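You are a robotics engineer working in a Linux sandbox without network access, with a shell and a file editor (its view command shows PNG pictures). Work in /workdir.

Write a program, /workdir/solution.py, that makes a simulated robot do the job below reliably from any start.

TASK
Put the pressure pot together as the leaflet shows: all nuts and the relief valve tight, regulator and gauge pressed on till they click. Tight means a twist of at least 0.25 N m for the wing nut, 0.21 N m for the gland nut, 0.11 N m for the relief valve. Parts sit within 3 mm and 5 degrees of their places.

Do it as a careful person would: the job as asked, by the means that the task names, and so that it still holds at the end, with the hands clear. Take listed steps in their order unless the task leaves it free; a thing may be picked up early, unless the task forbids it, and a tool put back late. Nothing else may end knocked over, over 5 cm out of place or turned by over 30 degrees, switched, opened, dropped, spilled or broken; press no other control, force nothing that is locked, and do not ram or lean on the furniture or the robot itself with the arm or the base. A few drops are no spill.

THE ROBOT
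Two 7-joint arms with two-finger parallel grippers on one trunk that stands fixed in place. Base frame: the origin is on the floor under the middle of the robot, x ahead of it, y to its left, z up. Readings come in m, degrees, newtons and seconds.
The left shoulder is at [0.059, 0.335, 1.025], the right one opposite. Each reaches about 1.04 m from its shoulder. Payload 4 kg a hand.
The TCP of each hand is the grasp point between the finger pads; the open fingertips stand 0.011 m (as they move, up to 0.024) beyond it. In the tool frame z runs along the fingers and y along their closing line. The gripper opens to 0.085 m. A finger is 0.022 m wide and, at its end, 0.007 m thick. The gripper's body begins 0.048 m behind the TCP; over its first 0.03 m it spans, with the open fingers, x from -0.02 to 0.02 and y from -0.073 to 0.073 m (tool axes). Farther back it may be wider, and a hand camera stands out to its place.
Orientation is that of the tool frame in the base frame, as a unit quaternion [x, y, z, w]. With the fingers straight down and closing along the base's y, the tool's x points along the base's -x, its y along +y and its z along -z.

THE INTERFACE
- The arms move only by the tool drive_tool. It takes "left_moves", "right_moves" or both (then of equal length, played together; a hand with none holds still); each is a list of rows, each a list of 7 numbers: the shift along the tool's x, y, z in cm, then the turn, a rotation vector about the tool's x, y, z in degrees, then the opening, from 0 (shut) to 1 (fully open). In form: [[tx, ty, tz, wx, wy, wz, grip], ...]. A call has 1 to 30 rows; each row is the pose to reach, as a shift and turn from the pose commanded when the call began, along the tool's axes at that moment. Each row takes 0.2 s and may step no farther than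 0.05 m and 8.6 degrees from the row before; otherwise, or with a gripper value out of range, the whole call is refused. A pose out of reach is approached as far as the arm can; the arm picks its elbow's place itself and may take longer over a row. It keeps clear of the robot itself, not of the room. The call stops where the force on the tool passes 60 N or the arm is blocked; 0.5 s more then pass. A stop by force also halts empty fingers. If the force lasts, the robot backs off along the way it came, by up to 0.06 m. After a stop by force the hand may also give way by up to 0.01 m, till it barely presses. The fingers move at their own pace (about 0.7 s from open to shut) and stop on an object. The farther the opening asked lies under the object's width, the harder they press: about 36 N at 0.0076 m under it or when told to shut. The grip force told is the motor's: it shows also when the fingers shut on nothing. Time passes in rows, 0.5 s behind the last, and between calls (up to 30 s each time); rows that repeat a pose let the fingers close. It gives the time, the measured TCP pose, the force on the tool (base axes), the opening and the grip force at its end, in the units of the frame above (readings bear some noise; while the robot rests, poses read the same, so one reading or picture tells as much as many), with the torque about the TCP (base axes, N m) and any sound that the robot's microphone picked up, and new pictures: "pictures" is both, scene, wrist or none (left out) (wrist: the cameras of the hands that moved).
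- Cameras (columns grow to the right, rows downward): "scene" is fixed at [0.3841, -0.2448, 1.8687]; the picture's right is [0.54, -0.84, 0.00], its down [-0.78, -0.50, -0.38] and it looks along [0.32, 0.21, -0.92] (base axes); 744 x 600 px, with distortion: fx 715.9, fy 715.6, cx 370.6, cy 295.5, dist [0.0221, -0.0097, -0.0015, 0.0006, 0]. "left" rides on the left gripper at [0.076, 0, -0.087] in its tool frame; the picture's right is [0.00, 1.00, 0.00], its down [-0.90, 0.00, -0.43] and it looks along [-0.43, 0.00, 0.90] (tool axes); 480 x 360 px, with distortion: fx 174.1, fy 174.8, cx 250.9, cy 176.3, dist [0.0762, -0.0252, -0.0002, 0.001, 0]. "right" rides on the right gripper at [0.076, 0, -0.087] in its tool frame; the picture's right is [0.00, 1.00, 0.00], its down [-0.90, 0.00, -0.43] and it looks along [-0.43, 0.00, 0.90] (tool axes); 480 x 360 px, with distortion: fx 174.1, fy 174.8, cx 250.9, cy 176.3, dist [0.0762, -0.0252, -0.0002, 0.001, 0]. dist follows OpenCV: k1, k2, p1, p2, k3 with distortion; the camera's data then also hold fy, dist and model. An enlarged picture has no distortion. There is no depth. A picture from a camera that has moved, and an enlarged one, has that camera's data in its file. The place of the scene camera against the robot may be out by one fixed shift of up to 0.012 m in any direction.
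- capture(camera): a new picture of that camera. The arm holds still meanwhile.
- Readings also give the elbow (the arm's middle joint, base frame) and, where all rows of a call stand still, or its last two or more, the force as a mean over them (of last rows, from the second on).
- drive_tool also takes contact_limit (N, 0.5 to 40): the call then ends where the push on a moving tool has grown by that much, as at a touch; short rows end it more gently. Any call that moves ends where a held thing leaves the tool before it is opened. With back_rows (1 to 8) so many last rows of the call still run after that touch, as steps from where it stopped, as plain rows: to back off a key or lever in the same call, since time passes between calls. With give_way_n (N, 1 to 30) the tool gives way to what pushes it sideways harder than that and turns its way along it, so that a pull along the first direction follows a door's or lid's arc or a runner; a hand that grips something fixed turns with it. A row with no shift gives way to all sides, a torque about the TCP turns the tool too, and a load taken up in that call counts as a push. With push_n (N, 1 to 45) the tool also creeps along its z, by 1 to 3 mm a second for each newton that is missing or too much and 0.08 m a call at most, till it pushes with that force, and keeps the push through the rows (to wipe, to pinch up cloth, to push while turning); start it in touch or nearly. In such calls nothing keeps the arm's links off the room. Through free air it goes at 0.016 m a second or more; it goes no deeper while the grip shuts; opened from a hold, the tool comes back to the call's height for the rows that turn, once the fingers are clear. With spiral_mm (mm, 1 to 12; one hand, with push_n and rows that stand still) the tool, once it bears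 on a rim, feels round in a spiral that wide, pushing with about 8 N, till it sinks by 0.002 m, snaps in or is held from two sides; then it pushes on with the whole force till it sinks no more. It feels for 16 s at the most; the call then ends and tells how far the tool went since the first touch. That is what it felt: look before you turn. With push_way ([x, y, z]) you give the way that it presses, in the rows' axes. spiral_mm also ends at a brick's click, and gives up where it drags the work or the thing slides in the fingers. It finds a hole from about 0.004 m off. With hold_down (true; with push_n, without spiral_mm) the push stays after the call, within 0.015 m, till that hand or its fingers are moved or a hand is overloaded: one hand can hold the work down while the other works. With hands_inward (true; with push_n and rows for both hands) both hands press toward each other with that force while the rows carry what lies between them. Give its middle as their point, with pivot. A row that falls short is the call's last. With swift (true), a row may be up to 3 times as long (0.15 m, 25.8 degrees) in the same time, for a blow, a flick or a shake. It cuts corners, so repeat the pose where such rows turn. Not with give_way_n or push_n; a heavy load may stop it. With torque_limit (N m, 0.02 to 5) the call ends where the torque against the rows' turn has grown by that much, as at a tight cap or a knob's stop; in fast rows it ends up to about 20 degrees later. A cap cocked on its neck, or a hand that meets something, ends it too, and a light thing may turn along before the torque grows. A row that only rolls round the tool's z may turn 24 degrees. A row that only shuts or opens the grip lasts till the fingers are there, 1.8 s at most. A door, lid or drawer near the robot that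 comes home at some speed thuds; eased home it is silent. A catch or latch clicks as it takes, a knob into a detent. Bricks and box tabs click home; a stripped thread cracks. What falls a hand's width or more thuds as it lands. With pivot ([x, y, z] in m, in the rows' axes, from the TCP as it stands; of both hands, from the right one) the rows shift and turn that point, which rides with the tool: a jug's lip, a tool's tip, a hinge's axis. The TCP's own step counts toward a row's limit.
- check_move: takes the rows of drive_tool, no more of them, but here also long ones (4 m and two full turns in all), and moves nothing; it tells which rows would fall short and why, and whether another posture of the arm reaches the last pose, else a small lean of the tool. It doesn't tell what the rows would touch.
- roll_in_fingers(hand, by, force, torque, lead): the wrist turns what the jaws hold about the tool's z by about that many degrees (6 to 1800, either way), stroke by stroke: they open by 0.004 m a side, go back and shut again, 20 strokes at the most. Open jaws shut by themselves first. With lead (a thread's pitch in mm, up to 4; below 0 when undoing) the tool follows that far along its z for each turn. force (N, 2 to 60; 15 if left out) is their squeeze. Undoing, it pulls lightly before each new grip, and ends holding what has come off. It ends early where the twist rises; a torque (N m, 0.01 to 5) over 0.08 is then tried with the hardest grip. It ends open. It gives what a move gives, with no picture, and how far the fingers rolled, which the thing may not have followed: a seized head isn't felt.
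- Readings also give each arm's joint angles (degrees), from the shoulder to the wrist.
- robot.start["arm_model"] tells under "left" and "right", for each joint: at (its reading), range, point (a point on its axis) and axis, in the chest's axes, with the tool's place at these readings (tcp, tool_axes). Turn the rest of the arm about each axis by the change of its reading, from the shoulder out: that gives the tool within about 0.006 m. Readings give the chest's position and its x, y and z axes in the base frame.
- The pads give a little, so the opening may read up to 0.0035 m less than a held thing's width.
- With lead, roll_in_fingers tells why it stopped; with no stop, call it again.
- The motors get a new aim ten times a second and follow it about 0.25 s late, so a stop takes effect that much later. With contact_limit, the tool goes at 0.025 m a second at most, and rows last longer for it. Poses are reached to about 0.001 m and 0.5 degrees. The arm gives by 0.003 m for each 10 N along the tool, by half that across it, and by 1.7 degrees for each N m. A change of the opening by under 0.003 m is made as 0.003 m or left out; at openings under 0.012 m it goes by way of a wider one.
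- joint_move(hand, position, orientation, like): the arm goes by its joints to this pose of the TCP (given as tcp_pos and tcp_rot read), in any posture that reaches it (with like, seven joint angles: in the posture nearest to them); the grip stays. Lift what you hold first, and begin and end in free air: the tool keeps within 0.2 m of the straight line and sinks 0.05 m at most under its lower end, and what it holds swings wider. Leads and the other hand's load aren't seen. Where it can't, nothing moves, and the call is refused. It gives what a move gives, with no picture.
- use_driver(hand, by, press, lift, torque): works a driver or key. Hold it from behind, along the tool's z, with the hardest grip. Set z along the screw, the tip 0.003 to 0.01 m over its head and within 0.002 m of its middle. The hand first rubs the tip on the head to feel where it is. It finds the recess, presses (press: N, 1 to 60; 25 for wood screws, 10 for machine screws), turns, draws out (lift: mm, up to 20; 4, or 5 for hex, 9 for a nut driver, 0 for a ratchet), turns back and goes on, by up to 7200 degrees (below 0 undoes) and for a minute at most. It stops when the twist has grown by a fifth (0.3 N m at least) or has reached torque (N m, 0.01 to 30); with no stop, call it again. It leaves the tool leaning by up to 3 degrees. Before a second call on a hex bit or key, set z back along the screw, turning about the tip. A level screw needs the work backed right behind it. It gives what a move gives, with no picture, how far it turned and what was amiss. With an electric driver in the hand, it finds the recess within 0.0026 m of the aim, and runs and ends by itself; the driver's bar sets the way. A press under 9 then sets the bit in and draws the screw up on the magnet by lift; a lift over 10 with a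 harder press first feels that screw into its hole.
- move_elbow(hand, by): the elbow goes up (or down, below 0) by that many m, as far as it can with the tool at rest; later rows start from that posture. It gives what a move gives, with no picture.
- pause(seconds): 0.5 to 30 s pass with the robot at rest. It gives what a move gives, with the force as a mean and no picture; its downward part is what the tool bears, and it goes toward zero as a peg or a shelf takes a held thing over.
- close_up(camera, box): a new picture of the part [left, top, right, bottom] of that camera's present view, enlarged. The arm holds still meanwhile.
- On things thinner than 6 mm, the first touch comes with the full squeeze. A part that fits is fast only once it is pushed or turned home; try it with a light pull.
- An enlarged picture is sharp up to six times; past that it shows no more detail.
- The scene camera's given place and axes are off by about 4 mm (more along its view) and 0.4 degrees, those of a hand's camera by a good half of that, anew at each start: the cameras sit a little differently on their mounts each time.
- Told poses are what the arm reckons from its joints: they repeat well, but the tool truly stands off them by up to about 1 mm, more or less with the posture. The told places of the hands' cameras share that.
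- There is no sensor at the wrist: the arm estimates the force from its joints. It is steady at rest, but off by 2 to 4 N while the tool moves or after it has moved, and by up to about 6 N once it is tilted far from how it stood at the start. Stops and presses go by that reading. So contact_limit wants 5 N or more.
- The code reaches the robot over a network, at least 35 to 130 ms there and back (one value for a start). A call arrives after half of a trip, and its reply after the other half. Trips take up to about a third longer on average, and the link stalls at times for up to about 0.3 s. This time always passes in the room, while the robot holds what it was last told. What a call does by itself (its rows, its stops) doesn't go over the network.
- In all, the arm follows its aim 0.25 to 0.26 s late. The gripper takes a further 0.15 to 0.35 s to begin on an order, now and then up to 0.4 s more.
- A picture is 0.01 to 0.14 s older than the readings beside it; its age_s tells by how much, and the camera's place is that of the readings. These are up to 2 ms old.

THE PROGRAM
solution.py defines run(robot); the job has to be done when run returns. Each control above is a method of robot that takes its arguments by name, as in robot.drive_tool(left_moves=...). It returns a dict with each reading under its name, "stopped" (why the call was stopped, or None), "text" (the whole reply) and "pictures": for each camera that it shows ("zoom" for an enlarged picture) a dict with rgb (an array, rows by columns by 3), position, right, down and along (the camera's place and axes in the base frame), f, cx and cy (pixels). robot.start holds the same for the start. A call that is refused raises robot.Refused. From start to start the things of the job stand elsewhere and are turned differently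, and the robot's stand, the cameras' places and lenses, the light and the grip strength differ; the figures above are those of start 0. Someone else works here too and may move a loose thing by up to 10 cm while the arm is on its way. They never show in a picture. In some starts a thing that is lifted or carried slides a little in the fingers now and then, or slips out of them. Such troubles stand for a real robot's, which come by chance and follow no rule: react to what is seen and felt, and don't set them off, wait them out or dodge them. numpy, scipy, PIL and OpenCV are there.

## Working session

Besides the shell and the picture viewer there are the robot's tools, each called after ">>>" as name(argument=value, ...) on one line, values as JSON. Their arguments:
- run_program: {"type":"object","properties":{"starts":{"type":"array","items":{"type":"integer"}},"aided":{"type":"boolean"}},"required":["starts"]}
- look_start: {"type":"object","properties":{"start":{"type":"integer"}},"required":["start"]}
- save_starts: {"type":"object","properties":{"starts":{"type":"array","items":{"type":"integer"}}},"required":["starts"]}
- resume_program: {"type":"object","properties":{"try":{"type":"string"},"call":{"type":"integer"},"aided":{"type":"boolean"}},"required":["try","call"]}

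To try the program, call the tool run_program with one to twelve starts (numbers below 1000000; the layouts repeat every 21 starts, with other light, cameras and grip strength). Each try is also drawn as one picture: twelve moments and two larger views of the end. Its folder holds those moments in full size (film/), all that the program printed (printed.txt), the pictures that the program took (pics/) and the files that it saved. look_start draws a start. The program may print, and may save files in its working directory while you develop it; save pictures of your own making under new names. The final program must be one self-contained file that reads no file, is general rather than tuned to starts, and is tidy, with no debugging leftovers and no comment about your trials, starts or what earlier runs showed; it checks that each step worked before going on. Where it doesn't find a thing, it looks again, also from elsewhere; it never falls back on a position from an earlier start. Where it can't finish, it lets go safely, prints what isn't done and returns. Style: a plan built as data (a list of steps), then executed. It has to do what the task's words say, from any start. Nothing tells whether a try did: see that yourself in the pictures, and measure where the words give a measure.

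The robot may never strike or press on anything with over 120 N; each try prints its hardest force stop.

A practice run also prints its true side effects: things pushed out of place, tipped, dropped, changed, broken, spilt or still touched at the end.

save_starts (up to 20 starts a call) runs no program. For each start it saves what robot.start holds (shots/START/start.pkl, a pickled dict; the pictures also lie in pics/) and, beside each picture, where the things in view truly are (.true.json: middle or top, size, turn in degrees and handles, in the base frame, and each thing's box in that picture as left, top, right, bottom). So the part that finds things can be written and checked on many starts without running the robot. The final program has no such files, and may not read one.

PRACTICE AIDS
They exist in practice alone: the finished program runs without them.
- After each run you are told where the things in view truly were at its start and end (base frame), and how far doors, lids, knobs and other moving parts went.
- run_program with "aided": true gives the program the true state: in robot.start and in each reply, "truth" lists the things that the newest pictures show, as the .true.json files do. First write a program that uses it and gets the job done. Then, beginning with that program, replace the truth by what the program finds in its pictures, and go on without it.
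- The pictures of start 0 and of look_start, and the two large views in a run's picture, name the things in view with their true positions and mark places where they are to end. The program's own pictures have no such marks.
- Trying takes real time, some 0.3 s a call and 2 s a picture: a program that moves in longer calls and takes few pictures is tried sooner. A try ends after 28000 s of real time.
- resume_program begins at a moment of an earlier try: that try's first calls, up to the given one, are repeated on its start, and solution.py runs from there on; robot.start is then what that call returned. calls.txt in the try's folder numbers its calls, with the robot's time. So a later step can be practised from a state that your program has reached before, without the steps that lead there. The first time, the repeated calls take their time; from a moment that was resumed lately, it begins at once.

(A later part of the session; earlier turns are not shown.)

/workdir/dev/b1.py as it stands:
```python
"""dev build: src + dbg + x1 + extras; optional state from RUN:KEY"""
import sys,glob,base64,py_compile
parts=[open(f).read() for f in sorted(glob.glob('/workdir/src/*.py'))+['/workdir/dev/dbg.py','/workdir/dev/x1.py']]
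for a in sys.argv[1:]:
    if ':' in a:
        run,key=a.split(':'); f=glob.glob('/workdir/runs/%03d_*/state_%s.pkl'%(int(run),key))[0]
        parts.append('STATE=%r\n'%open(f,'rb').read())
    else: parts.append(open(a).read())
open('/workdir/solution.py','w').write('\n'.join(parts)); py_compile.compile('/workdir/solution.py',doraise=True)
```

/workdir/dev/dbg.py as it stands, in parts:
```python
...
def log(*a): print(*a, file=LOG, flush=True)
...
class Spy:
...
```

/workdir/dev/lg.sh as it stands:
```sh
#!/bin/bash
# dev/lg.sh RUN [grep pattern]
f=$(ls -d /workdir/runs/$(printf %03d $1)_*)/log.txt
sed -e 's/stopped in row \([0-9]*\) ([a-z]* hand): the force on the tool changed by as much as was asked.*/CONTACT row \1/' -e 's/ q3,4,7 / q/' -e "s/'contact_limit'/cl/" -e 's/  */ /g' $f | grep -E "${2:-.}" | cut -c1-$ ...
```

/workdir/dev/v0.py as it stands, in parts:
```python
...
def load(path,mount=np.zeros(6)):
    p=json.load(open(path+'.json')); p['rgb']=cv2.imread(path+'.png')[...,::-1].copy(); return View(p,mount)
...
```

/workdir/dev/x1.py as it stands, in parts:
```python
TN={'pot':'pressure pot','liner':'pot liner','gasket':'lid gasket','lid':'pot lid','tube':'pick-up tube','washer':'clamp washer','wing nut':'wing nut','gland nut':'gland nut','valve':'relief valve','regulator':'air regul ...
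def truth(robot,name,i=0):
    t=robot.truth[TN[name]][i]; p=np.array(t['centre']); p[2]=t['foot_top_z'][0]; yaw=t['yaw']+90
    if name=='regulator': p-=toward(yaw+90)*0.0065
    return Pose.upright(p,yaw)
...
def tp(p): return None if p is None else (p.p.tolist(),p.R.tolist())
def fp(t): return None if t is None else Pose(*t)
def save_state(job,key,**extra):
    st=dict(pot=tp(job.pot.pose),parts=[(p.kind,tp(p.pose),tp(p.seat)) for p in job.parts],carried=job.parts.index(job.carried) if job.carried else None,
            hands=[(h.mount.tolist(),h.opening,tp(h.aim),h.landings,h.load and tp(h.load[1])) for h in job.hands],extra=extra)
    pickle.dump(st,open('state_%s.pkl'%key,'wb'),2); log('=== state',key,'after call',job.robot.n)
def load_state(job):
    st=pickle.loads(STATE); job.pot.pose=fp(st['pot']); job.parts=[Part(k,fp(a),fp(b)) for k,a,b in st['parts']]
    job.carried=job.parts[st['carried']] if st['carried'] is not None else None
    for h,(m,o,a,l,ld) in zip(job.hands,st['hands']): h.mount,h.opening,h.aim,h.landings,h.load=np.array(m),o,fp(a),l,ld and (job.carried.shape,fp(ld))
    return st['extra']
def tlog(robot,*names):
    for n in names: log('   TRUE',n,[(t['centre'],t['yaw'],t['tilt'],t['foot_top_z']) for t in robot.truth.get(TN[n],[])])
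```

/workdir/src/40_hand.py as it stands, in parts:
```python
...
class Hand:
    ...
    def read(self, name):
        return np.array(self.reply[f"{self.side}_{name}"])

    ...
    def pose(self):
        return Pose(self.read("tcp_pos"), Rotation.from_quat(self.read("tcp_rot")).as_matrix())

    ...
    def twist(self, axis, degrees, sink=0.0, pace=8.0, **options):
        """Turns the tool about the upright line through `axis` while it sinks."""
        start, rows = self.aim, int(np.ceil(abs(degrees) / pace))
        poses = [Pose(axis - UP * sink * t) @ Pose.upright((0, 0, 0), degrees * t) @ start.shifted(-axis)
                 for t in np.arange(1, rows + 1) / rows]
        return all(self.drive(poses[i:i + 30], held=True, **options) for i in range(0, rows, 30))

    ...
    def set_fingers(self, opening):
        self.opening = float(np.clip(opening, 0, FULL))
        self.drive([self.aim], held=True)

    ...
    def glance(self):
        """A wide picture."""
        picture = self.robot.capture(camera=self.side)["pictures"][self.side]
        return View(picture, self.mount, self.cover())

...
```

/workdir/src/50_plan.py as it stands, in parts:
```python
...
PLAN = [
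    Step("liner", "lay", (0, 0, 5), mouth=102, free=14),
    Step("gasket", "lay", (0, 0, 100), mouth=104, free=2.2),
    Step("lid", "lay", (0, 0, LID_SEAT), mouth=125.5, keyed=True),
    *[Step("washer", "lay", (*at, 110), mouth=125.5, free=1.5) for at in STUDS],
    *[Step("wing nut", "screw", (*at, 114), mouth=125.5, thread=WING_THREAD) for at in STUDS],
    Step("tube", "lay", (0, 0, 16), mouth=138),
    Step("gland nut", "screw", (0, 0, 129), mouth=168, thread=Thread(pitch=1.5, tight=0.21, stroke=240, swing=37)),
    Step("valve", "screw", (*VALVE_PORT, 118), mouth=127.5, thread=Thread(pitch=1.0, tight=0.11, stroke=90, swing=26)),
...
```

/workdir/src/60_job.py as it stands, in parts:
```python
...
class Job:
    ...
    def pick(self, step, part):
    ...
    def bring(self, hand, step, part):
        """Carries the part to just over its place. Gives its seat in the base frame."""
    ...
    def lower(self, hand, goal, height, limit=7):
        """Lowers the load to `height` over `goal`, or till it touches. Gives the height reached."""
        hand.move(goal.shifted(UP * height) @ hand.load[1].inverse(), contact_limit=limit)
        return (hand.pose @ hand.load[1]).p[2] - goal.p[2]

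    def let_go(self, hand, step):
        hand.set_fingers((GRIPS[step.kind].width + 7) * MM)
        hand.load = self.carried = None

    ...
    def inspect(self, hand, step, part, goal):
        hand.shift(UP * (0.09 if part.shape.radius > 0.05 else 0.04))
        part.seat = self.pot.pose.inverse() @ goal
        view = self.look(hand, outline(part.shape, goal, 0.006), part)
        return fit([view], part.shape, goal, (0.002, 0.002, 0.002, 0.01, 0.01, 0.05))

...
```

```bash
cd /workdir && dev/lg.sh 16 . 230
```

```text
 #4 t258 r n1 [554. -88.8 925.7] yaw-148.9 ln0.2 F [ 0.2 -0.5 -0.1] M [ 0.14 -0.06 0.03] gap28.8/0 q[19. 75. 14.] 
 #5 t262 r n13 [ 360.4 -431. 1029.3] yaw-179.9 ln0.2 F [ 1.6 0.1 -0.2] M [0.07 0.28 0. ] gap28.8/0 q[ 37. 108. 22.] 
 #6 t264 l n10 [637.2 434.4 947.3] yaw-165.4 ln0.4 F [-0.9 -1.3 0.1] M [ 0.09 -0.08 -0.01] gap25.6/0 q[35. 63. 11.] 
 fit1 tube (637.2 435.4 748.6) yaw -0.0 tilt 0.0 q0.87 n237 d [0.2 0. 0.6] doubt [0.26 0.07 0.51 0. 0. 5.73]
 #8 t265 l n1 [637. 436.3 933.6] yaw-164.9 ln0.4 F [-1.8 -0.5 -1. ] M [ 0.13 -0.22 0.04] gap25.6/0 q[34. 65. 11.] 
 fit2 tube (637.7 435.5 749.0) yaw -0.0 tilt 0.0 q0.87 n239 d [0.2 0. 0.4] doubt [0.23 0.07 0.41 0. 0. 5.73]
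 #10 t267 l n1{cl: 8} [637.5 435.1 903.4] yaw-164.8 ln0.1 F [-0.3 -1.3 0.2] M [ 0.25 -0.05 0.05] gap25.6/0 q[34. 68. 12.] 
 #11 t269 l n1 [637.5 435. 903.8] yaw-164.8 ln0.2 F [-0.4 -1.3 0.5] M [ 0.26 -0.07 0.05] gap12.1/34 q[34. 68. 12.] 
 fit3 tube (637.6 435.6 748.5) yaw 0.0 tilt 0.4 q0.85 n174 d [-0. 0.1 -0.5] doubt [0.8 0.14 0.6 0.06 0.42 0.57]
 #13 t270 l n2 [637.7 435.4 918.9] yaw-164.8 ln0.2 F [-0.9 0. -0.8] M [ 0.12 -0.09 -0.22] gap12.1/34 q[34. 66. 11.] 
 TRUE tube [([0.638, 0.435, 0.839], -98.0, 0, [0.763, 0.915])]
 #15 t272 l n5 [637.4 435.6 959.3] yaw-164.8 ln0.2 F [ 0. 0.2 -0.6] M [ 0.02 -0.01 -0.29] gap12.1/34 q[34. 62. 10.] 
 TRUE tube [([0.637, 0.436, 0.879], -98.0, 0, [0.803, 0.956])]
 #17 t274 l n6 [ 637.5 436.1 1050.7] yaw-164.8 ln0.3 F [-0.6 -0.9 -1.3] M [ 0.17 -0.04 -0.17] gap12.1/34 q[36. 48. 8.] 
 #18 t278 l n18 [ 569.9 -10. 1059.1] yaw166.2 ln0.6 F [-1.1 0.1 -0.4] M [ 0.02 0.12 -0.17] gap12.1/34 q[ 28. 36. -12.] 
 fit4 ? (594.3 -16.4 740.0) yaw 1.0 tilt 0.0 q0.63 n58 d [-0.1 -0.3 0. ] doubt [0.13 0.11 0.3 0. 0. 0. ]
 fit5 tube (570.3 -10.7 903.5) yaw -29.0 tilt 0.2 q0.92 n179 d [ 0.1 0.2 -0.3] doubt [0.78 0.11 0.6 0.05 0.41 0.57]
 #21 t279 l n2 [ 594.2 -16.6 1045.8] yaw166.3 ln0.5 F [-0.5 -0.9 0.2] M [ 0.02 0.13 -0.09] gap12.1/34 q[ 27. 27. -13.] 
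 #22 t280 l n1 [ 594.3 -16.2 1035.3] yaw166.3 ln0.5 F [-0.7 -1.1 -1.3] M [ 0.16 0.04 -0.11] gap12.1/34 q[ 27. 30. -12.] 
 TRUE tube [([0.594, -0.016, 0.955], -127.0, 0, [0.879, 1.031])]
 TRUE lid [([0.594, -0.016, 0.861], -89.0, 0, [0.844, 0.878])]
 #24 t286 l n6{cl: 7} [594.3 -16.1 911.8] yaw166.3 ln0.5 F [-0.8 -0.5 3.4] M [0.22 0.17 0.11] gap12.1/34 q[28. 52. -8.] 
touch at 0.2092965608981867
 TRUE tube [([0.594, -0.016, 0.832], -127.0, 0, [0.756, 0.908])]
 #26 t288 l n1 [594.2 -16.1 909.9] yaw166.3 ln0.5 F [-0.9 -0.4 0.3] M [ 0.03 0.08 -0.02] gap18.7/0 q[28. 52. -8.] 
 #27 t289 l n2 [594.2 -16.2 949.7] yaw166.3 ln0.5 F [-0.4 -0.1 -0.2] M [-0.04 0.12 -0.03] gap18.7/0 q[28. 48. -9.] 
 fit6 tube (595.0 -17.0 756.7) yaw -29.0 tilt 0.2 q0.67 n237 d [ 0.7 -0.5 0.6] doubt [0.57 0.28 0.65 0.12 0.28 2.86]
 TRUE tube [([0.594, -0.016, 0.832], -127.0, 0, [0.756, 0.908])]
=== state tube after call 28
 #29 t290 l n1 [594.1 -16.4 956.1] yaw166.3 ln0.5 F [-0.9 -0.8 -0.5] M [ 0.06 0.05 -0.13] gap40.9/0 q[28. 46. -9.] 
 #30 t293 l n12 [629.7 372.9 957.2] yaw179.7 ln0.3 F [-1.7 -0.7 -0.2] M [ 0.08 -0.26 -0.09] gap40.9/0 q[32. 67. 19.] 
 #31 t295 l n5 [627.3 373. 854.3] yaw-179.8 ln0.4 F [-1.4 -1.3 0.1] M [ 0.23 -0.04 0.09] gap40.9/0 q[30. 76. 22.] 
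 fit7 gland nut (628.4 373.0 748.5) yaw -0.0 tilt 0.0 q0.93 n200 d [ 0.4 -0. 0.5] doubt [0.16 0.04 0.37 0. 0. 5.73]
 #33 t296 l n2 [628.7 372.5 796.7] yaw-179.8 ln0.1 F [ 0. -1. -0.1] M [ 0.14 0.16 -0.1 ] gap40.9/0 q[28. 78. 23.] 
 fit8 gland nut (627.7 373.2 748.1) yaw -0.0 tilt 0.0 q0.92 n199 d [-0.4 0. -0.3] doubt [0.16 0.04 0.26 0. 0. 5.73]
 #35 t298 l n1{cl: 8} [627.8 373. 775.7] yaw-179.9 ln0.1 F [-0.8 0.4 1.4] M [0. 0. 0.08] gap40.9/0 q[27. 79. 24.] 
 #36 t299 l n1 [627.9 373. 776.1] yaw-179.9 ln0.1 F [-0.9 0.9 1.3] M [-0.05 -0.03 0.04] gap30.4/34 q[27. 79. 24.] 
 fit9 gland nut (628.3 372.6 748.3) yaw 0.0 tilt 0.4 q0.91 n161 d [ 0.5 -0.7 0.2] doubt [0.29 0.1 0.32 0.39 0.41 0.57]
 #38 t300 l n2 [627.3 373.1 791. ] yaw-179.9 ln0.1 F [-0.6 0.1 -2.4] M [-0.09 0.1 -0.15] gap30.4/34 q[28. 79. 23.] 
 #39 t303 l n8 [627.6 373.5 956.1] yaw-179.8 ln0.1 F [-0.5 -0.3 -1. ] M [ 0. -0.03 -0.22] gap30.4/34 q[31. 67. 18.] 
 #40 t306 l n16 [593. -40.8 959.6] yaw-89.0 ln0.3 F [ 0.1 0.8 -0.5] M [-0.08 0.16 0.05] gap30.4/34 q[ 50. 41. -110.] 
 fit10 ? (594.4 -16.1 740.0) yaw 1.0 tilt 0.0 q0.00 n0 d [0. 0. 0.] doubt [2. 2. 0.3 0. 0. 0. ]
 fit11 gland nut (593.3 -42.0 932.8) yaw 90.9 tilt 0.4 q0.88 n163 d [-0.1 -1.4 0.9] doubt [0.3 0.1 0.32 0.39 0.43 0.57]
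 #43 t308 l n2 [594.4 -15.8 948. ] yaw-89.0 ln0.4 F [ 0. -0.9 -0.5] M [ 0.07 -0.04 -0.04] gap30.4/34 q[ 50. 48. -106.] 
 #44 t309 l n1 [594.4 -15.6 936.9] yaw-88.5 ln0.3 F [-0.6 -1.3 -0.2] M [ 0.16 0.09 -0.09] gap30.4/34 q[ 50. 50. -106.] 
 TRUE gland nut [([0.594, -0.015, 0.916], -7.0, 0, [0.909, 0.924])]
 TRUE tube [([0.594, -0.016, 0.832], -127.0, 0, [0.756, 0.908])]
 #46 t311 l n2{cl: 7} [594. -15.8 903.4] yaw-88.5 ln0.3 F [-0.7 -0.8 -0.4] M [0.08 0.03 0.07] gap30.4/34 q[ 49. 54. -105.] CONTACT row 2
touch at 7.570484428654045
 TRUE gland nut [([0.594, -0.016, 0.883], -8.0, 0, [0.875, 0.891])]
=== state gland after call 47
 #48 t318 l n30{'torque_limit': 0.32} [594.4 -15.9 902.1] yaw31.2 ln0.4 F [-0.4 -1. -0.2] M [-0.02 0.15 0.01] gap30.4/34 q[ 0. 51. 116.] 
 z [0.7198 1.167 6.2731] aim [0.6335 0.3266 6.5705]
 TRUE gland nut [([0.594, -0.016, 0.882], 111.0, 0, [0.874, 0.89])]
 #50 t319 l n1 [594.4 -15.9 902.1] yaw31.2 ln0.4 F [ 0.4 -0.4 0.2] M [0. 0.19 0.01] gap36.7/0 q[ 0. 51. 116.] 
 #51 t326 l n30 [594.4 -15.8 901.7] yaw-88.8 ln0.3 F [-0.5 -1.1 0.2] M [ 0.14 0.05 -0.03] gap36.7/0 q[ 48. 53. -105.] 
 #52 t327 l n1 [594.3 -15.4 901.7] yaw-88.9 ln0.2 F [-1.8 -0.4 0.6] M [ 0.06 -0.02 0. ] gap30.4/34 q[ 48. 53. -104.] 
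 #53 t334 l n30{'torque_limit': 0.32} [594.1 -15.9 900.8] yaw31.0 ln0.5 F [-1.6 -0.5 0.9] M [ 0.06 0.03 -0.11] gap30.4/34 q[ 1. 51. 116.] 
 z [0.4091 1.2154 4.9746] aim [0.6335 0.3266 5.5705]
 TRUE gland nut [([0.594, -0.016, 0.881], -130.0, 0, [0.873, 0.889])]
 #55 t335 l n1 [594.2 -15.9 900.8] yaw31.0 ln0.5 F [-0.8 0.1 1. ] M [ 0.01 0.04 -0.11] gap36.7/0 q[ 1. 51. 116.] 
 #56 t342 l n30 [594.5 -15.4 901.2] yaw-88.9 ln0.4 F [-1.5 0.3 -0.1] M [ 0.06 -0.11 -0.08] gap36.7/0 q[ 49. 53. -104.] 
 #57 t344 l n1 [594.3 -15.4 900.8] yaw-88.9 ln0.3 F [-0.8 0.5 0.6] M [ 0.04 -0.05 -0.07] gap30.4/34 q[ 49. 54. -104.] 
 #58 t351 l n30{'torque_limit': 0.32} [594.3 -15.9 899.7] yaw31.1 ln0.6 F [-0.8 -0.7 -0.1] M [ 0.18 0.01 -0.02] gap30.1/34 q[ 0. 52. 116.] 
 z [0.7104 1.2461 3.8787] aim [0.6335 0.3266 4.5705]
 TRUE gland nut [([0.595, -0.016, 0.88], -12.0, 0, [0.872, 0.888])]
 #60 t353 l n1 [594.3 -15.8 899.9] yaw31.1 ln0.7 F [-1. -0.7 0. ] M [ 0.21 -0.12 -0.07] gap37.6/0 q[ 0. 52. 116.] 
 #61 t360 l n30 [594.5 -15.1 900.3] yaw-88.8 ln0.5 F [ 0.1 -1. 0.7] M [ 0.22 0.2 -0.13] gap37.6/0 q[ 49. 53. -104.] 
 #62 t361 l n1 [594.7 -14.9 900.2] yaw-88.9 ln0.4 F [ 0.5 -1.5 0.7] M [ 0.25 0.16 -0.11] gap30.1/34 q[ 49. 53. -104.] 
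 #63 t368 l n30{'torque_limit': 0.32} [594.2 -16. 899.3] yaw31.1 ln0.3 F [-1.5 -0.9 0.4] M [ 0. -0.01 -0.07] gap30.1/34 q[ -0. 52. 116.] 
 z [0.4697 1.0512 3.4712] aim [0.6335 0.3266 3.5705]
 TRUE gland nut [([0.595, -0.016, 0.879], 107.0, 0, [0.871, 0.887])]
 #65 t369 l n1 [594.2 -15.9 899.4] yaw31.1 ln0.3 F [-0.4 -0.3 0.4] M [ 0.01 0. -0.07] gap37.3/0 q[ -0. 52. 116.] 
 #66 t376 l n30 [594.4 -15.1 899.7] yaw-88.9 ln0.4 F [-0.6 0.1 0.3] M [-0.02 0.05 -0.08] gap37.6/0 q[ 48. 54. -104.] 
 #67 t377 l n1 [594.6 -15.2 899.5] yaw-89.0 ln0.4 F [ 0.6 -0.4 0.4] M [ 0.01 0.07 -0.06] gap30.1/34 q[ 48. 54. -104.] 
 #68 t381 l n30{'torque_limit': 0.32} [595. -15.5 899.2] yaw138.9 ln0.5 F [-1.4 -1.8 -1.1] M [ 0.14 0.12 -0.29] gap30.1/34 q[24. 52. 18.] stopped in row 17 (left hand): the torque grew by the amount asked; the commanded pose is no
 z [-0.5584 1.2503 3.3772] aim [-0.5584 1.2503 3.3772]
 TRUE gland nut [([0.595, -0.015, 0.878], -26.0, 0, [0.871, 0.886])]
 #70 t382 l n10{'torque_limit': 0.32} [595. -15.5 899.2] yaw137.8 ln0.5 F [-1.5 0. 0.4] M [-0.12 -0.05 -0.26] gap30.1/34 q[23. 52. 19.] stopped in row 3 (left hand): the torque grew by the amount asked; the commanded pose is now t
 z [-0.5672 1.2198 3.3769] aim [-0.5672 1.2198 3.3769]
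 TRUE gland nut [([0.595, -0.015, 0.878], -26.0, 0, [0.871, 0.886])]
 TRUE pot [([0.594, -0.016, 0.803], -89.0, 0, [0.74, 0.865])]
 #72 t384 l n1 [595. -15.5 899.2] yaw138.1 ln0.4 F [-1.5 0.5 0.4] M [-0.17 -0.09 -0.13] gap38.3/0 q[23. 52. 19.] 
 #73 t385 l n2 [595.2 -15.5 939.4] yaw138.1 ln0.3 F [-0.9 -0.6 -0.9] M [ 0.1 -0.01 -0.31] gap38.3/0 q[23. 47. 18.] 
 fit12 gland nut (594.7 -15.3 871.2) yaw 91.0 tilt 0.1 q0.86 n144 d [0.2 0.8 2.2] doubt [0.18 0.17 0.39 0.41 0.4 2.86]
=== state glanddone after call 74
```

```bash
cd /workdir && tail -2 runs/016_start5/calls.txt | cut -c1-150; sed -i 's/Step("gland nut", "screw", (0, 0, 129)/Step("gland nut", "screw", (0, 0, 131)/' src/50_plan.py; cat > /tmp/x6.py <<'EOF'
def run(robot):
    robot=Spy(robot); job=Job(robot); L,R=job.hands; load_state(job)
    def nxt(step): return max((p for p in job.parts if p.kind==step.kind and not p.seat), key=lambda p: -abs(p.pose.p[1]))
    step=PLAN[11]; part=nxt(step)
    hand=job.pick(step,part); goal=job.bring(hand,step,part); hand.glance(); tlog(robot,'valve')
    h=job.lower(hand,goal,0); log('touch at',h*1000); hand.glance(); tlog(robot,'valve')
    z=lambda: log('  z',((hand.pose@hand.load[1]).p-goal.p)*1000,'aim',((hand.aim@hand.load[1]).p-goal.p)*1000)
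    for k in range(30):
        ok=hand.twist(goal.p,-90,0.00025,torque_limit=0.2); z()
        if k%3==0 or not ok: hand.glance(); tlog(robot,'valve')
        if not ok: break
        hand.set_fingers(0.026); hand.twist(goal.p,90)
        hand.set_fingers(0)
    hand.twist(goal.p,-20,0,pace=2,torque_limit=0.2); z(); hand.glance(); tlog(robot,'valve','pot')
    job.let_go(hand,step); job.inspect(hand,step,part,goal)
    save_state(job,'valve')
    for step in PLAN[12:]:
        part=nxt(step)
        hand=job.pick(step,part); goal=job.bring(hand,step,part); hand.glance(); tlog(robot,step.kind)
        for lim in (7,15,25,35):
            h=job.lower(hand,goal,-0.008,limit=lim); log('touch at',h*1000); hand.glance(); tlog(robot,step.kind)
            if 'click' in hand.reply['text']: break
        job.let_go(hand,step); job.inspect(hand,step,part,goal); tlog(robot,step.kind)
        save_state(job,step.kind)
EOF
python3 dev/b1.py 16:glanddone /tmp/x6.py
```

```text
259 385.0 s drive_tool
260 385.1 s close_up
```

>>> resume_program(try="016_start5", call=260, aided=true)

```text
start 5: the program ran to its end; ended at 560 s after 128 calls; force stops 0; side effects: none; picture: runs/017_start5/film.png
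truly, at the start (base frame, m): pressure pot middle [0.672, -0.011, 0.803], turned -89.0 degrees; pot liner middle [0.763, -0.197, 0.787], turned -95.0 degrees; lid gasket middle [0.779, -0.389, 0.754], turned -94.0 degrees; pot lid middle [0.826, 0.274, 0.757], turned -88.0 degrees; pick-up tube middle [0.637, 0.436, 0.824], turned -98.0 degrees; clamp washer middle [0.58, -0.198, 0.758], turned -94.0 degrees; clamp washer middle [0.576, -0.263, 0.758], turned -94.0 degrees; clamp washer middle [0.571, -0.328, 0.758], turned -94.0 degrees; wing nut middle [0.635, -0.202, 0.758], turned -94.0 degrees; wing nut middle [0.631, -0.267, 0.758], turned -94.0 degrees; wing nut middle [0.626, -0.332, 0.758], turned -94.0 degrees; gland nut middle [0.628, 0.373, 0.756], turned -98.0 degrees; relief valve middle [0.621, 0.322, 0.766], turned -98.0 degrees; air regulator middle [0.614, 0.274, 0.777], turned -98.0 degrees; air gauge middle [0.604, 0.208, 0.766], turned -98.0 degrees; fittings block middle [0.62, 0.317, 0.762], turned -98.0 degrees
truly, at the end (base frame, m): pressure pot middle [0.594, -0.016, 0.803], turned -89.0 degrees; pot lid middle [0.595, -0.016, 0.861], turned -89.0 degrees; pick-up tube middle [0.595, -0.015, 0.832], turned -127.0 degrees; clamp washer middle [0.678, -0.015, 0.852], turned -75.0 degrees; clamp washer middle [0.552, 0.055, 0.852], turned -61.0 degrees; wing nut middle [0.635, -0.202, 0.758], turned -94.0 degrees; wing nut middle [0.631, -0.267, 0.758], turned -94.0 degrees; wing nut middle [0.626, -0.332, 0.758], turned -94.0 degrees; gland nut middle [0.595, -0.016, 0.878], turned -26.0 degrees; relief valve middle [0.549, -0.016, 0.878], turned 115.0 degrees; air regulator middle [0.618, 0.029, 0.887], turned -89.0 degrees; air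 gauge middle [0.62, -0.053, 0.877], turned -89.0 degrees; nut board middle [0.604, -0.265, 0.748], turned -94.0 degrees; fittings block middle [0.62, 0.317, 0.762], turned -98.0 degrees; leaflet middle [1.015, -0.119, 0.873], turned -102.0 degrees
```

```bash
cd /workdir && dev/lg.sh 17 'fit|TRUE|touch|  ?z |stopped|CONTACT|click|sound|state' 250 | awk '!/^ z /|| ++n%3==0'
```

```text
 fit1 valve (620.9 321.7 748.1) yaw -0.0 tilt 0.0 q0.76 n100 d [0. 0. 0.1] doubt [0.25 0.15 0.61 0. 0. 5.73]
 fit2 valve (620.7 321.8 747.9) yaw -0.0 tilt 0.0 q0.80 n100 d [-0. -0. -0.1] doubt [0.25 0.15 0.5 0. 0. 5.73]
 fit3 valve (620.6 322.0 747.6) yaw -0.0 tilt 0.7 q0.84 n71 d [-0.1 0.2 -0.3] doubt [0.35 0.18 0.59 0.35 0.6 0.57]
 fit4 ? (594.1 -15.5 740.0) yaw 1.0 tilt 0.0 q0.74 n30 d [-0.3 0.7 0. ] doubt [0.14 0.16 0.3 0. 0. 0. ]
 fit5 valve (531.9 -35.1 892.7) yaw 15.8 tilt 0.2 q0.84 n70 d [ 0.5 0.5 -0.4] doubt [0.35 0.18 0.59 0.35 0.59 0.57]
 TRUE valve [([0.548, -0.016, 0.889], -82.0, 1, [0.87, 0.907])]
 #22 t408 l n1{cl: 7} [548.1 -16.5 901.2] yaw-133.5 ln0.8 F [ 0.9 -0.6 0.4] M [0.02 0.2 0.09] gap19.6/34 q[ 42. 64. -61.] CONTACT row 1
touch at 5.206702483255943
 TRUE valve [([0.548, -0.016, 0.882], -82.0, 0, [0.864, 0.9])]
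 TRUE valve [([0.548, -0.016, 0.882], -172.0, 0, [0.864, 0.9])]
 z [-0.4353 -0.1482 4.3066] aim [0.0249 0.3566 4.4567]
 TRUE valve [([0.549, -0.016, 0.881], -82.0, 0, [0.863, 0.899])]
 z [ 0.1033 -0.1059 4.3088] aim [0.0249 0.3566 3.7067]
 TRUE valve [([0.549, -0.016, 0.879], 8.0, 0, [0.861, 0.897])]
 z [-0.1661 0.0805 3.5076] aim [0.0249 0.3566 2.9567]
 #63 t493 l n12{'torque_limit': 0.2} [548.1 -16. 898.6] yaw173.5 ln0.9 F [-1.4 -1.1 -0.1] M [ 0.19 0.18 -0.02] gap20.0/34 q[ 31. 64. -14.] stopped in row 8 (left hand): the torque grew by the amount asked; the commanded pose is now the measured one
 TRUE valve [([0.549, -0.016, 0.878], 135.0, 0, [0.86, 0.896])]
 TRUE valve [([0.549, -0.016, 0.878], 115.0, 0, [0.86, 0.896])]
 TRUE pot [([0.594, -0.016, 0.803], -89.0, 0, [0.74, 0.865])]
 fit6 valve (548.6 -16.0 859.7) yaw 16.0 tilt 0.2 q0.69 n100 d [-0.5 0.3 1.7] doubt [0.32 0.2 0.71 0.33 0.4 2.86]
=== state valve after call 69
 fit7 gauge (604.3 207.8 748.4) yaw -7.9 tilt 0.0 q0.99 n219 d [-0.1 -0.2 0.4] doubt [0.04 0.11 0.22 0. 0. 0.61]
 fit8 gauge (604.1 208.2 748.4) yaw -7.9 tilt 0.0 q0.98 n219 d [-0.2 -0.3 0. ] doubt [0.04 0.11 0.17 0. 0. 0.6 ]
 fit9 gauge (604.1 208.1 748.4) yaw -7.9 tilt 0.2 q0.98 n189 d [ 0.1 -0.1 0. ] doubt [0.25 0.16 0.18 0.28 0.28 0.44]
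 fit10 ? (594.8 -15.4 740.0) yaw 1.0 tilt 0.0 q0.74 n30 d [0.4 0.8 0. ] doubt [0.14 0.15 0.3 0. 0. 0. ]
 fit11 gauge (618.6 -28.5 895.3) yaw 1.1 tilt 0.1 q0.99 n198 d [-0.2 0. -0.6] doubt [0.25 0.16 0.18 0.28 0.27 0.44]
 TRUE gauge [([0.62, -0.053, 0.892], -89.0, 0, [0.873, 0.91])]
 #88 t521 l n1{cl: 7} [619.8 -53.4 904.6] yaw91.1 ln0.2 F [-0.7 -0.3 1.3] M [0.14 0.1 0.09] gap40.9/33 q[11. 34. 58.] CONTACT row 1
touch at 1.2111610034050146
 TRUE gauge [([0.62, -0.053, 0.878], -89.0, 0, [0.859, 0.896])]
touch at 1.0099995273832318
 TRUE gauge [([0.62, -0.053, 0.878], -89.0, 0, [0.859, 0.896])]
touch at 0.8095223175956789
 TRUE gauge [([0.62, -0.053, 0.877], -89.0, 0, [0.859, 0.896])]
touch at -0.7923481754107398
 TRUE gauge [([0.62, -0.053, 0.877], -89.0, 0, [0.858, 0.895])]
 fit12 gauge (619.6 -53.3 858.5) yaw 1.0 tilt 0.1 q0.98 n219 d [ 0.1 -0.4 0.5] doubt [0.17 0.21 0.18 0.25 0.3 0.65]
 TRUE gauge [([0.62, -0.053, 0.877], -89.0, 0, [0.858, 0.895])]
=== state gauge after call 98
 fit13 regulator (613.4 266.9 748.2) yaw -8.2 tilt 0.0 q0.73 n214 d [-0. -0.1 0.2] doubt [0.05 0.16 0.34 0. 0. 0.46]
 fit14 regulator (613.4 267.4 748.2) yaw -8.4 tilt 0.0 q0.71 n215 d [-0.1 -0.5 0. ] doubt [0.05 0.16 0.3 0. 0. 0.38]
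 fit15 regulator (614.0 267.1 749.0) yaw -8.2 tilt 0.5 q0.78 n117 d [ 0.6 -0.2 0.8] doubt [0.3 0.18 0.77 0.22 0.42 0.33]
 fit16 ? (595.7 -16.8 740.0) yaw 1.0 tilt 0.0 q0.46 n29 d [ 1.3 -0.6 -0. ] doubt [0.15 0.24 0.3 0. 0. 0. ]
 fit17 regulator (618.3 -2.4 896.3) yaw 0.9 tilt 0.2 q0.73 n118 d [0.1 0. 0. ] doubt [0.29 0.18 0.73 0.21 0.41 0.39]
 TRUE regulator [([0.618, 0.028, 0.901], -89.0, 0, [0.872, 0.93])]
 #118 t553 l n1{cl: 7} [618.4 22. 906.3] yaw-89.5 ln0.6 F [-1.3 1.4 2.2] M [-0.01 -0.06 -0.07] gap30.1/34 q[ 46. 52. -101.] CONTACT row 1
touch at 2.32711235031402
 TRUE regulator [([0.618, 0.029, 0.888], -89.0, 1, [0.859, 0.918])]
touch at 2.0324921241453575
 TRUE regulator [([0.618, 0.029, 0.888], -89.0, 1, [0.859, 0.918])]
touch at -0.9718315963411772
 TRUE regulator [([0.618, 0.029, 0.887], -89.0, 0, [0.858, 0.916])]
touch at -6.969247398324718
 TRUE regulator [([0.618, 0.029, 0.887], -89.0, 0, [0.858, 0.916])]
 fit18 regulator (619.3 22.3 858.3) yaw 1.4 tilt 0.1 q0.72 n211 d [0.3 0.6 0.3] doubt [0.14 0.22 0.27 0.27 0.18 0.36]
 TRUE regulator [([0.618, 0.029, 0.887], -89.0, 0, [0.858, 0.916])]
=== state regulator after call 128
```

View /workdir/runs/017_start5/film.png

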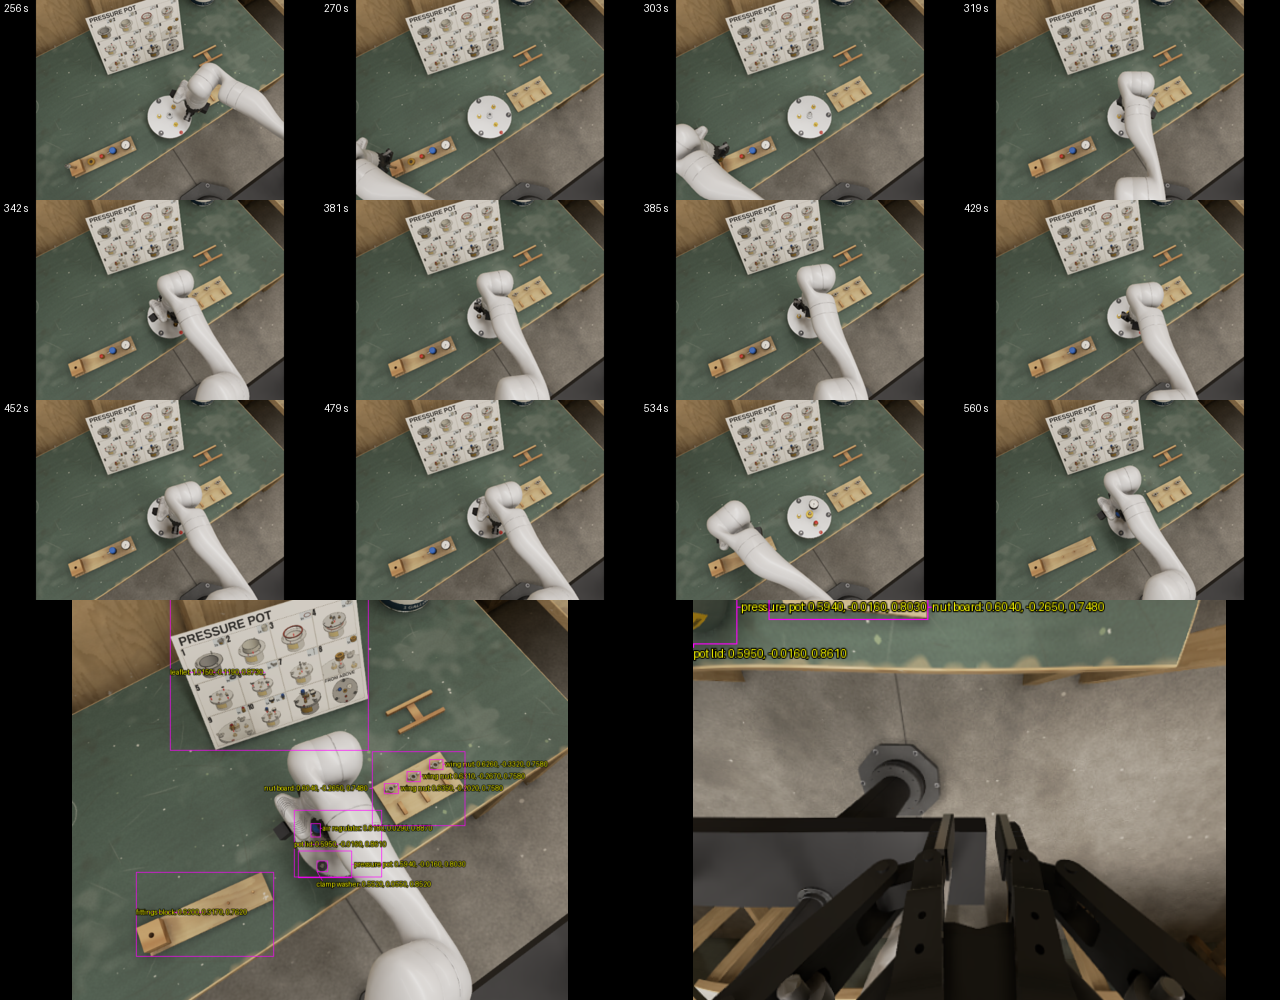

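```bash
cd /workdir && dev/lg.sh 17 '#(6[0-8]|8[6-9]|9[0-7]|11[6-9]|12[0-7]) ' 330; grep -il click runs/017_start5/*.txt
```

```text
 #60 t486 l n1 [549.6 -15.6 899.1] yaw136.3 ln1.0 F [ 0.1 -1.3 0.3] M [ 0.24 0.09 -0.02] gap25.6/0 q[22. 63. 18.] 
 #61 t489 l n12 [548.3 -16.7 898.9] yaw-133.5 ln0.5 F [ 0.8 -0.1 0.4] M [-0.05 0.23 -0.18] gap25.6/0 q[ 42. 65. -61.] 
 #62 t490 l n1 [548.1 -16.8 898.8] yaw-133.6 ln0.5 F [ 0.7 -0.1 0.4] M [-0.05 0.2 -0.18] gap20.0/34 q[ 42. 65. -61.] 
 #63 t493 l n12{'torque_limit': 0.2} [548.1 -16. 898.6] yaw173.5 ln0.9 F [-1.4 -1.1 -0.1] M [ 0.19 0.18 -0.02] gap20.0/34 q[ 31. 64. -14.] stopped in row 8 (left hand): the torque grew by the amount asked; the commanded pose is now the measured one
 #65 t496 l n10{'torque_limit': 0.2} [548.1 -15.7 898.5] yaw153.9 ln0.9 F [-0.4 -0.6 0.7] M [ 0.18 0.06 -0.16] gap20.0/34 q[26. 63. 3.] 
 #67 t498 l n1 [548.1 -15.7 898.6] yaw153.9 ln0.9 F [-0.3 -1.1 0.6] M [ 0.18 0.06 -0.17] gap26.8/0 q[26. 63. 3.] 
 #68 t499 l n2 [548.3 -15.4 938.4] yaw153.9 ln0.9 F [-0.5 -1.1 -0.1] M [ 0.18 0.06 -0.08] gap26.5/0 q[26. 60. 2.] 
 #86 t519 l n1 [619.7 -53.8 918.3] yaw91.1 ln0.2 F [-1.2 -0.6 0.2] M [ 0.12 -0.02 -0.02] gap40.9/34 q[11. 31. 58.] 
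 #88 t521 l n1{cl: 7} [619.8 -53.4 904.6] yaw91.1 ln0.2 F [-0.7 -0.3 1.3] M [0.14 0.1 0.09] gap40.9/33 q[11. 34. 58.] CONTACT row 1
 #90 t522 l n1{cl: 15} [619.9 -53.4 904.4] yaw91.1 ln0.1 F [-3.6 1.8 12.2] M [0.22 0.24 0.08] gap40.9/34 q[11. 34. 58.] 
 #92 t523 l n1{cl: 25} [619.7 -53.4 904.2] yaw91.1 ln0.4 F [-4.8 2.7 23. ] M [0.34 0.28 0.07] gap40.9/34 q[11. 35. 58.] 
 #94 t524 l n1{cl: 35} [619.8 -53.4 902.6] yaw91.1 ln0.5 F [-7.8 6. 30.8] M [0.24 0.16 0.08] gap40.9/34 q[10. 35. 58.] heard: snap
 #96 t526 l n1 [619.7 -53.4 902.5] yaw91.1 ln0.4 F [-0.7 -0.6 0.8] M [ 0.15 -0.04 0.09] gap47.5/0 q[10. 35. 58.] 
 #97 t527 l n2 [619.4 -53.6 917. ] yaw91.2 ln0.8 F [-0.5 -1.4 0. ] M [ 0.22 -0.05 -0.08] gap47.5/0 q[10. 30. 57.] 
 #116 t551 l n1 [618.4 21.4 919.1] yaw-89.7 ln0.6 F [-1.5 -1.2 -0.1] M [ 0.3 -0.07 0.04] gap30.1/34 q[ 44. 51. -102.] 
 #118 t553 l n1{cl: 7} [618.4 22. 906.3] yaw-89.5 ln0.6 F [-1.3 1.4 2.2] M [-0.01 -0.06 -0.07] gap30.1/34 q[ 46. 52. -101.] CONTACT row 1
 #120 t554 l n1{cl: 15} [618.3 21.7 906. ] yaw-89.5 ln1.0 F [-6.3 3.7 14.9] M [ 0.17 0.12 -0.1 ] gap30.1/34 q[ 46. 52. -102.] 
 #122 t555 l n1{cl: 25} [618.3 21.9 903. ] yaw-89.5 ln0.6 F [-8.6 5.3 24.8] M [ 0.26 0.24 -0.09] gap30.1/34 q[ 46. 53. -101.] heard: snap
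 #124 t556 l n1{cl: 35} [618.8 20.3 897. ] yaw-89.0 ln0.9 F [-10.1 5.4 24.3] M [0.16 0.32 0.01] gap30.1/34 q[ 46. 52. -102.] 
 #126 t559 l n1 [618.7 20.2 896.9] yaw-89.0 ln1.1 F [-1.6 -0.3 0. ] M [ 0.05 -0.12 -0.03] gap36.7/0 q[ 46. 52. -102.] 
 #127 t560 l n2 [619.2 19.1 918.5] yaw-89.0 ln1.1 F [-0.1 -0.7 -0.3] M [ 0.22 0.05 -0.28] gap36.4/0 q[ 46. 50. -103.] 
```

```bash
cd /workdir && cat > /tmp/x7.py <<'EOF'
def run(robot):
    robot=Spy(robot); job=Job(robot); L,R=job.hands; load_state(job)
    def nxt(step): return max((p for p in job.parts if p.kind==step.kind and not p.seat), key=lambda p: -abs(p.pose.p[1]))
    step=PLAN[11]; part=nxt(step)
    hand=job.pick(step,part); goal=job.bring(hand,step,part); hand.glance(); tlog(robot,'valve')
    h=job.lower(hand,goal,0); log('touch at',h*1000); hand.glance(); tlog(robot,'valve'); log(list(hand.reply))
    for k in range(9):
        ok=hand.twist(goal.p,-90,0.000375,torque_limit=0.25)
        if not ok: break
        hand.set_fingers(0.026); hand.twist(goal.p,90)
        hand.set_fingers(0)
    save_state(job,'v9',goal=tp(goal))
    for k in range(3):
        for j in range(9):
            hand.twist(goal.p,-10,0,pace=3.4,torque_limit=0.9); hand.glance(); t=robot.truth[TN['valve']][0]; p=robot.truth[TN['pot']][0]
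            log('   ST hand %.1f aim %.1f M %.2f'%(hand.pose.yaw,hand.aim.yaw,hand.read('moment')[2]),t['yaw'],t['foot_top_z'],p['yaw'],hand.reply['stopped'],hand.reply.get('heard'))
            if abs(p['yaw']+89)>3: return
        hand.set_fingers(0.026); hand.twist(goal.p,90)
        hand.set_fingers(0)
EOF
python3 dev/b1.py 16:glanddone /tmp/x7.py
```

```text
(no output)
```

>>> resume_program(try="016_start5", call=260, aided=true)

```text
start 5: the program ran to its end; ended at 542 s after 122 calls; force stops 0; side effects: pp relief is still touched; picture: runs/018_start5/film.png
truly, at the start (base frame, m): pressure pot middle [0.672, -0.011, 0.803], turned -89.0 degrees; pot liner middle [0.763, -0.197, 0.787], turned -95.0 degrees; lid gasket middle [0.779, -0.389, 0.754], turned -94.0 degrees; pot lid middle [0.826, 0.274, 0.757], turned -88.0 degrees; pick-up tube middle [0.637, 0.436, 0.824], turned -98.0 degrees; clamp washer middle [0.58, -0.198, 0.758], turned -94.0 degrees; clamp washer middle [0.576, -0.263, 0.758], turned -94.0 degrees; clamp washer middle [0.571, -0.328, 0.758], turned -94.0 degrees; wing nut middle [0.635, -0.202, 0.758], turned -94.0 degrees; wing nut middle [0.631, -0.267, 0.758], turned -94.0 degrees; wing nut middle [0.626, -0.332, 0.758], turned -94.0 degrees; gland nut middle [0.628, 0.373, 0.756], turned -98.0 degrees; relief valve middle [0.621, 0.322, 0.766], turned -98.0 degrees; air regulator middle [0.614, 0.274, 0.777], turned -98.0 degrees; air gauge middle [0.604, 0.208, 0.766], turned -98.0 degrees; fittings block middle [0.62, 0.317, 0.762], turned -98.0 degrees
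truly, at the end (base frame, m): pressure pot middle [0.594, -0.016, 0.803], turned -89.0 degrees; pot lid middle [0.595, -0.015, 0.861], turned -89.0 degrees; pick-up tube middle [0.595, -0.015, 0.832], turned -128.0 degrees; clamp washer middle [0.678, -0.015, 0.852], turned -76.0 degrees; clamp washer middle [0.552, 0.056, 0.852], turned -61.0 degrees; clamp washer middle [0.554, -0.088, 0.852], turned -65.0 degrees; wing nut middle [0.635, -0.202, 0.758], turned -94.0 degrees; wing nut middle [0.631, -0.267, 0.758], turned -94.0 degrees; wing nut middle [0.626, -0.332, 0.758], turned -94.0 degrees; gland nut middle [0.595, -0.015, 0.878], turned -26.0 degrees; relief valve middle [0.549, -0.016, 0.878], turned -81.0 degrees; air regulator middle [0.614, 0.274, 0.777], turned -98.0 degrees; air gauge middle [0.604, 0.208, 0.766], turned -98.0 degrees; nut board middle [0.604, -0.265, 0.748], turned -94.0 degrees; fittings block middle [0.62, 0.317, 0.762], turned -98.0 degrees
```

```bash
cd /workdir && dev/lg.sh 18 'ST |stopped|heard|^\[|state' 200 | cut -c1-330
```

```text
['stopped', 'text', 't', 'left_tcp_pos', 'left_tcp_rot', 'left_contact_force', 'left_moment', 'left_finger_gap', 'left_grasp_force', 'left_joint angles', 'left_elbow', 'right_tcp_pos', 'right_tcp_rot'
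=== state v9 after call 59
 ST hand 36.4 aim 36.2 M -0.09 177.0 [0.861, 0.897] -89.0 None None
 ST hand 26.0 aim 26.2 M -0.10 167.0 [0.861, 0.897] -89.0 None None
 ST hand 16.1 aim 16.2 M 0.01 157.0 [0.861, 0.897] -89.0 None None
 ST hand 6.3 aim 6.2 M -0.06 148.0 [0.861, 0.897] -89.0 None None
 ST hand -4.0 aim -3.8 M -0.11 137.0 [0.86, 0.897] -89.0 None None
 ST hand -13.7 aim -13.8 M -0.10 128.0 [0.86, 0.896] -89.0 None None
 ST hand -24.1 aim -23.8 M -0.11 117.0 [0.86, 0.896] -89.0 None None
 ST hand -34.0 aim -33.8 M -0.22 108.0 [0.86, 0.896] -89.0 None None
 ST hand -43.9 aim -43.8 M -0.16 98.0 [0.86, 0.896] -89.0 None None
 ST hand 36.1 aim 36.2 M -0.10 88.0 [0.86, 0.896] -89.0 None None
 ST hand 26.2 aim 26.2 M -0.20 78.0 [0.86, 0.896] -89.0 None None
 ST hand 16.2 aim 16.2 M -0.16 68.0 [0.86, 0.896] -89.0 None None
 ST hand 6.4 aim 6.2 M -0.02 58.0 [0.86, 0.896] -89.0 None None
 ST hand -3.8 aim -3.8 M -0.03 48.0 [0.86, 0.896] -89.0 None None
 ST hand -13.8 aim -13.8 M -0.05 38.0 [0.86, 0.896] -89.0 None None
 ST hand -23.8 aim -23.8 M -0.08 28.0 [0.86, 0.896] -89.0 None None
 ST hand -33.7 aim -33.8 M -0.05 18.0 [0.86, 0.896] -89.0 None None
 ST hand -43.7 aim -43.8 M -0.04 9.0 [0.86, 0.896] -89.0 None None
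 ST hand 36.4 aim 36.2 M -0.14 -1.0 [0.86, 0.896] -89.0 None None
 ST hand 26.2 aim 26.2 M -0.14 -12.0 [0.86, 0.896] -89.0 None None
 ST hand 16.2 aim 16.2 M -0.16 -22.0 [0.86, 0.896] -89.0 None None
 ST hand 6.2 aim 6.2 M -0.07 -32.0 [0.86, 0.896] -89.0 None None
 ST hand -3.8 aim -3.8 M -0.15 -41.0 [0.86, 0.896] -89.0 None None
 ST hand -13.8 aim -13.8 M -0.09 -51.0 [0.86, 0.896] -89.0 None None
 ST hand -23.8 aim -23.8 M -0.09 -61.0 [0.86, 0.896] -89.0 None None
 ST hand -33.7 aim -33.8 M -0.13 -71.0 [0.86, 0.896] -89.0 None None
 ST hand -43.8 aim -43.8 M -0.04 -81.0 [0.86, 0.896] -89.0 None None
```

```bash
cd /workdir && cat > /tmp/x8.py <<'EOF'
def run(robot):
    robot=Spy(robot); job=Job(robot); L,R=job.hands; goal=fp(load_state(job)['goal']); hand=L
    for k in range(8):
        for j in range(9):
            hand.twist(goal.p,-10,0.00003,pace=3.4,torque_limit=0.9); hand.glance(); t=robot.truth[TN['valve']][0]; p=robot.truth[TN['pot']][0]
            log('   ST hand %.1f aim %.1f M %.2f'%(hand.pose.yaw,hand.aim.yaw,hand.read('moment')[2]),t['yaw'],t['foot_top_z'],p['yaw'],hand.reply['stopped'],hand.reply.get('heard'))
            if abs(p['yaw']+89)>3 or 'heard' in hand.reply['text']: log(list(hand.reply)[15:]); return
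        hand.set_fingers(0.026); hand.twist(goal.p,90)
        hand.set_fingers(0)
EOF
python3 dev/b1.py 18:v9 /tmp/x8.py
```

```text
(no output)
```

>>> resume_program(try="018_start5", call=382, aided=true)

```text
start 5: the program ran to its end; ended at 685 s after 171 calls; force stops 0; side effects: pp relief is still touched; picture: runs/019_start5/film.png
truly, at the start (base frame, m): pressure pot middle [0.672, -0.011, 0.803], turned -89.0 degrees; pot liner middle [0.763, -0.197, 0.787], turned -95.0 degrees; lid gasket middle [0.779, -0.389, 0.754], turned -94.0 degrees; pot lid middle [0.826, 0.274, 0.757], turned -88.0 degrees; pick-up tube middle [0.637, 0.436, 0.824], turned -98.0 degrees; clamp washer middle [0.58, -0.198, 0.758], turned -94.0 degrees; clamp washer middle [0.576, -0.263, 0.758], turned -94.0 degrees; clamp washer middle [0.571, -0.328, 0.758], turned -94.0 degrees; wing nut middle [0.635, -0.202, 0.758], turned -94.0 degrees; wing nut middle [0.631, -0.267, 0.758], turned -94.0 degrees; wing nut middle [0.626, -0.332, 0.758], turned -94.0 degrees; gland nut middle [0.628, 0.373, 0.756], turned -98.0 degrees; relief valve middle [0.621, 0.322, 0.766], turned -98.0 degrees; air regulator middle [0.614, 0.274, 0.777], turned -98.0 degrees; air gauge middle [0.604, 0.208, 0.766], turned -98.0 degrees; fittings block middle [0.62, 0.317, 0.762], turned -98.0 degrees
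truly, at the end (base frame, m): pressure pot middle [0.594, -0.016, 0.803], turned -89.0 degrees; pot lid middle [0.594, -0.016, 0.861], turned -90.0 degrees; pick-up tube middle [0.594, -0.016, 0.832], turned -128.0 degrees; clamp washer middle [0.677, -0.016, 0.852], turned -76.0 degrees; clamp washer middle [0.552, 0.056, 0.852], turned -62.0 degrees; clamp washer middle [0.553, -0.088, 0.852], turned -65.0 degrees; wing nut middle [0.635, -0.202, 0.758], turned -94.0 degrees; wing nut middle [0.631, -0.267, 0.758], turned -94.0 degrees; wing nut middle [0.626, -0.332, 0.758], turned -94.0 degrees; gland nut middle [0.594, -0.016, 0.878], turned -27.0 degrees; relief valve middle [0.548, -0.016, 0.876], turned -83.0 degrees; air regulator middle [0.614, 0.274, 0.777], turned -98.0 degrees; air gauge middle [0.604, 0.208, 0.766], turned -98.0 degrees; nut board middle [0.604, -0.265, 0.748], turned -94.0 degrees; fittings block middle [0.62, 0.317, 0.762], turned -98.0 degrees
```

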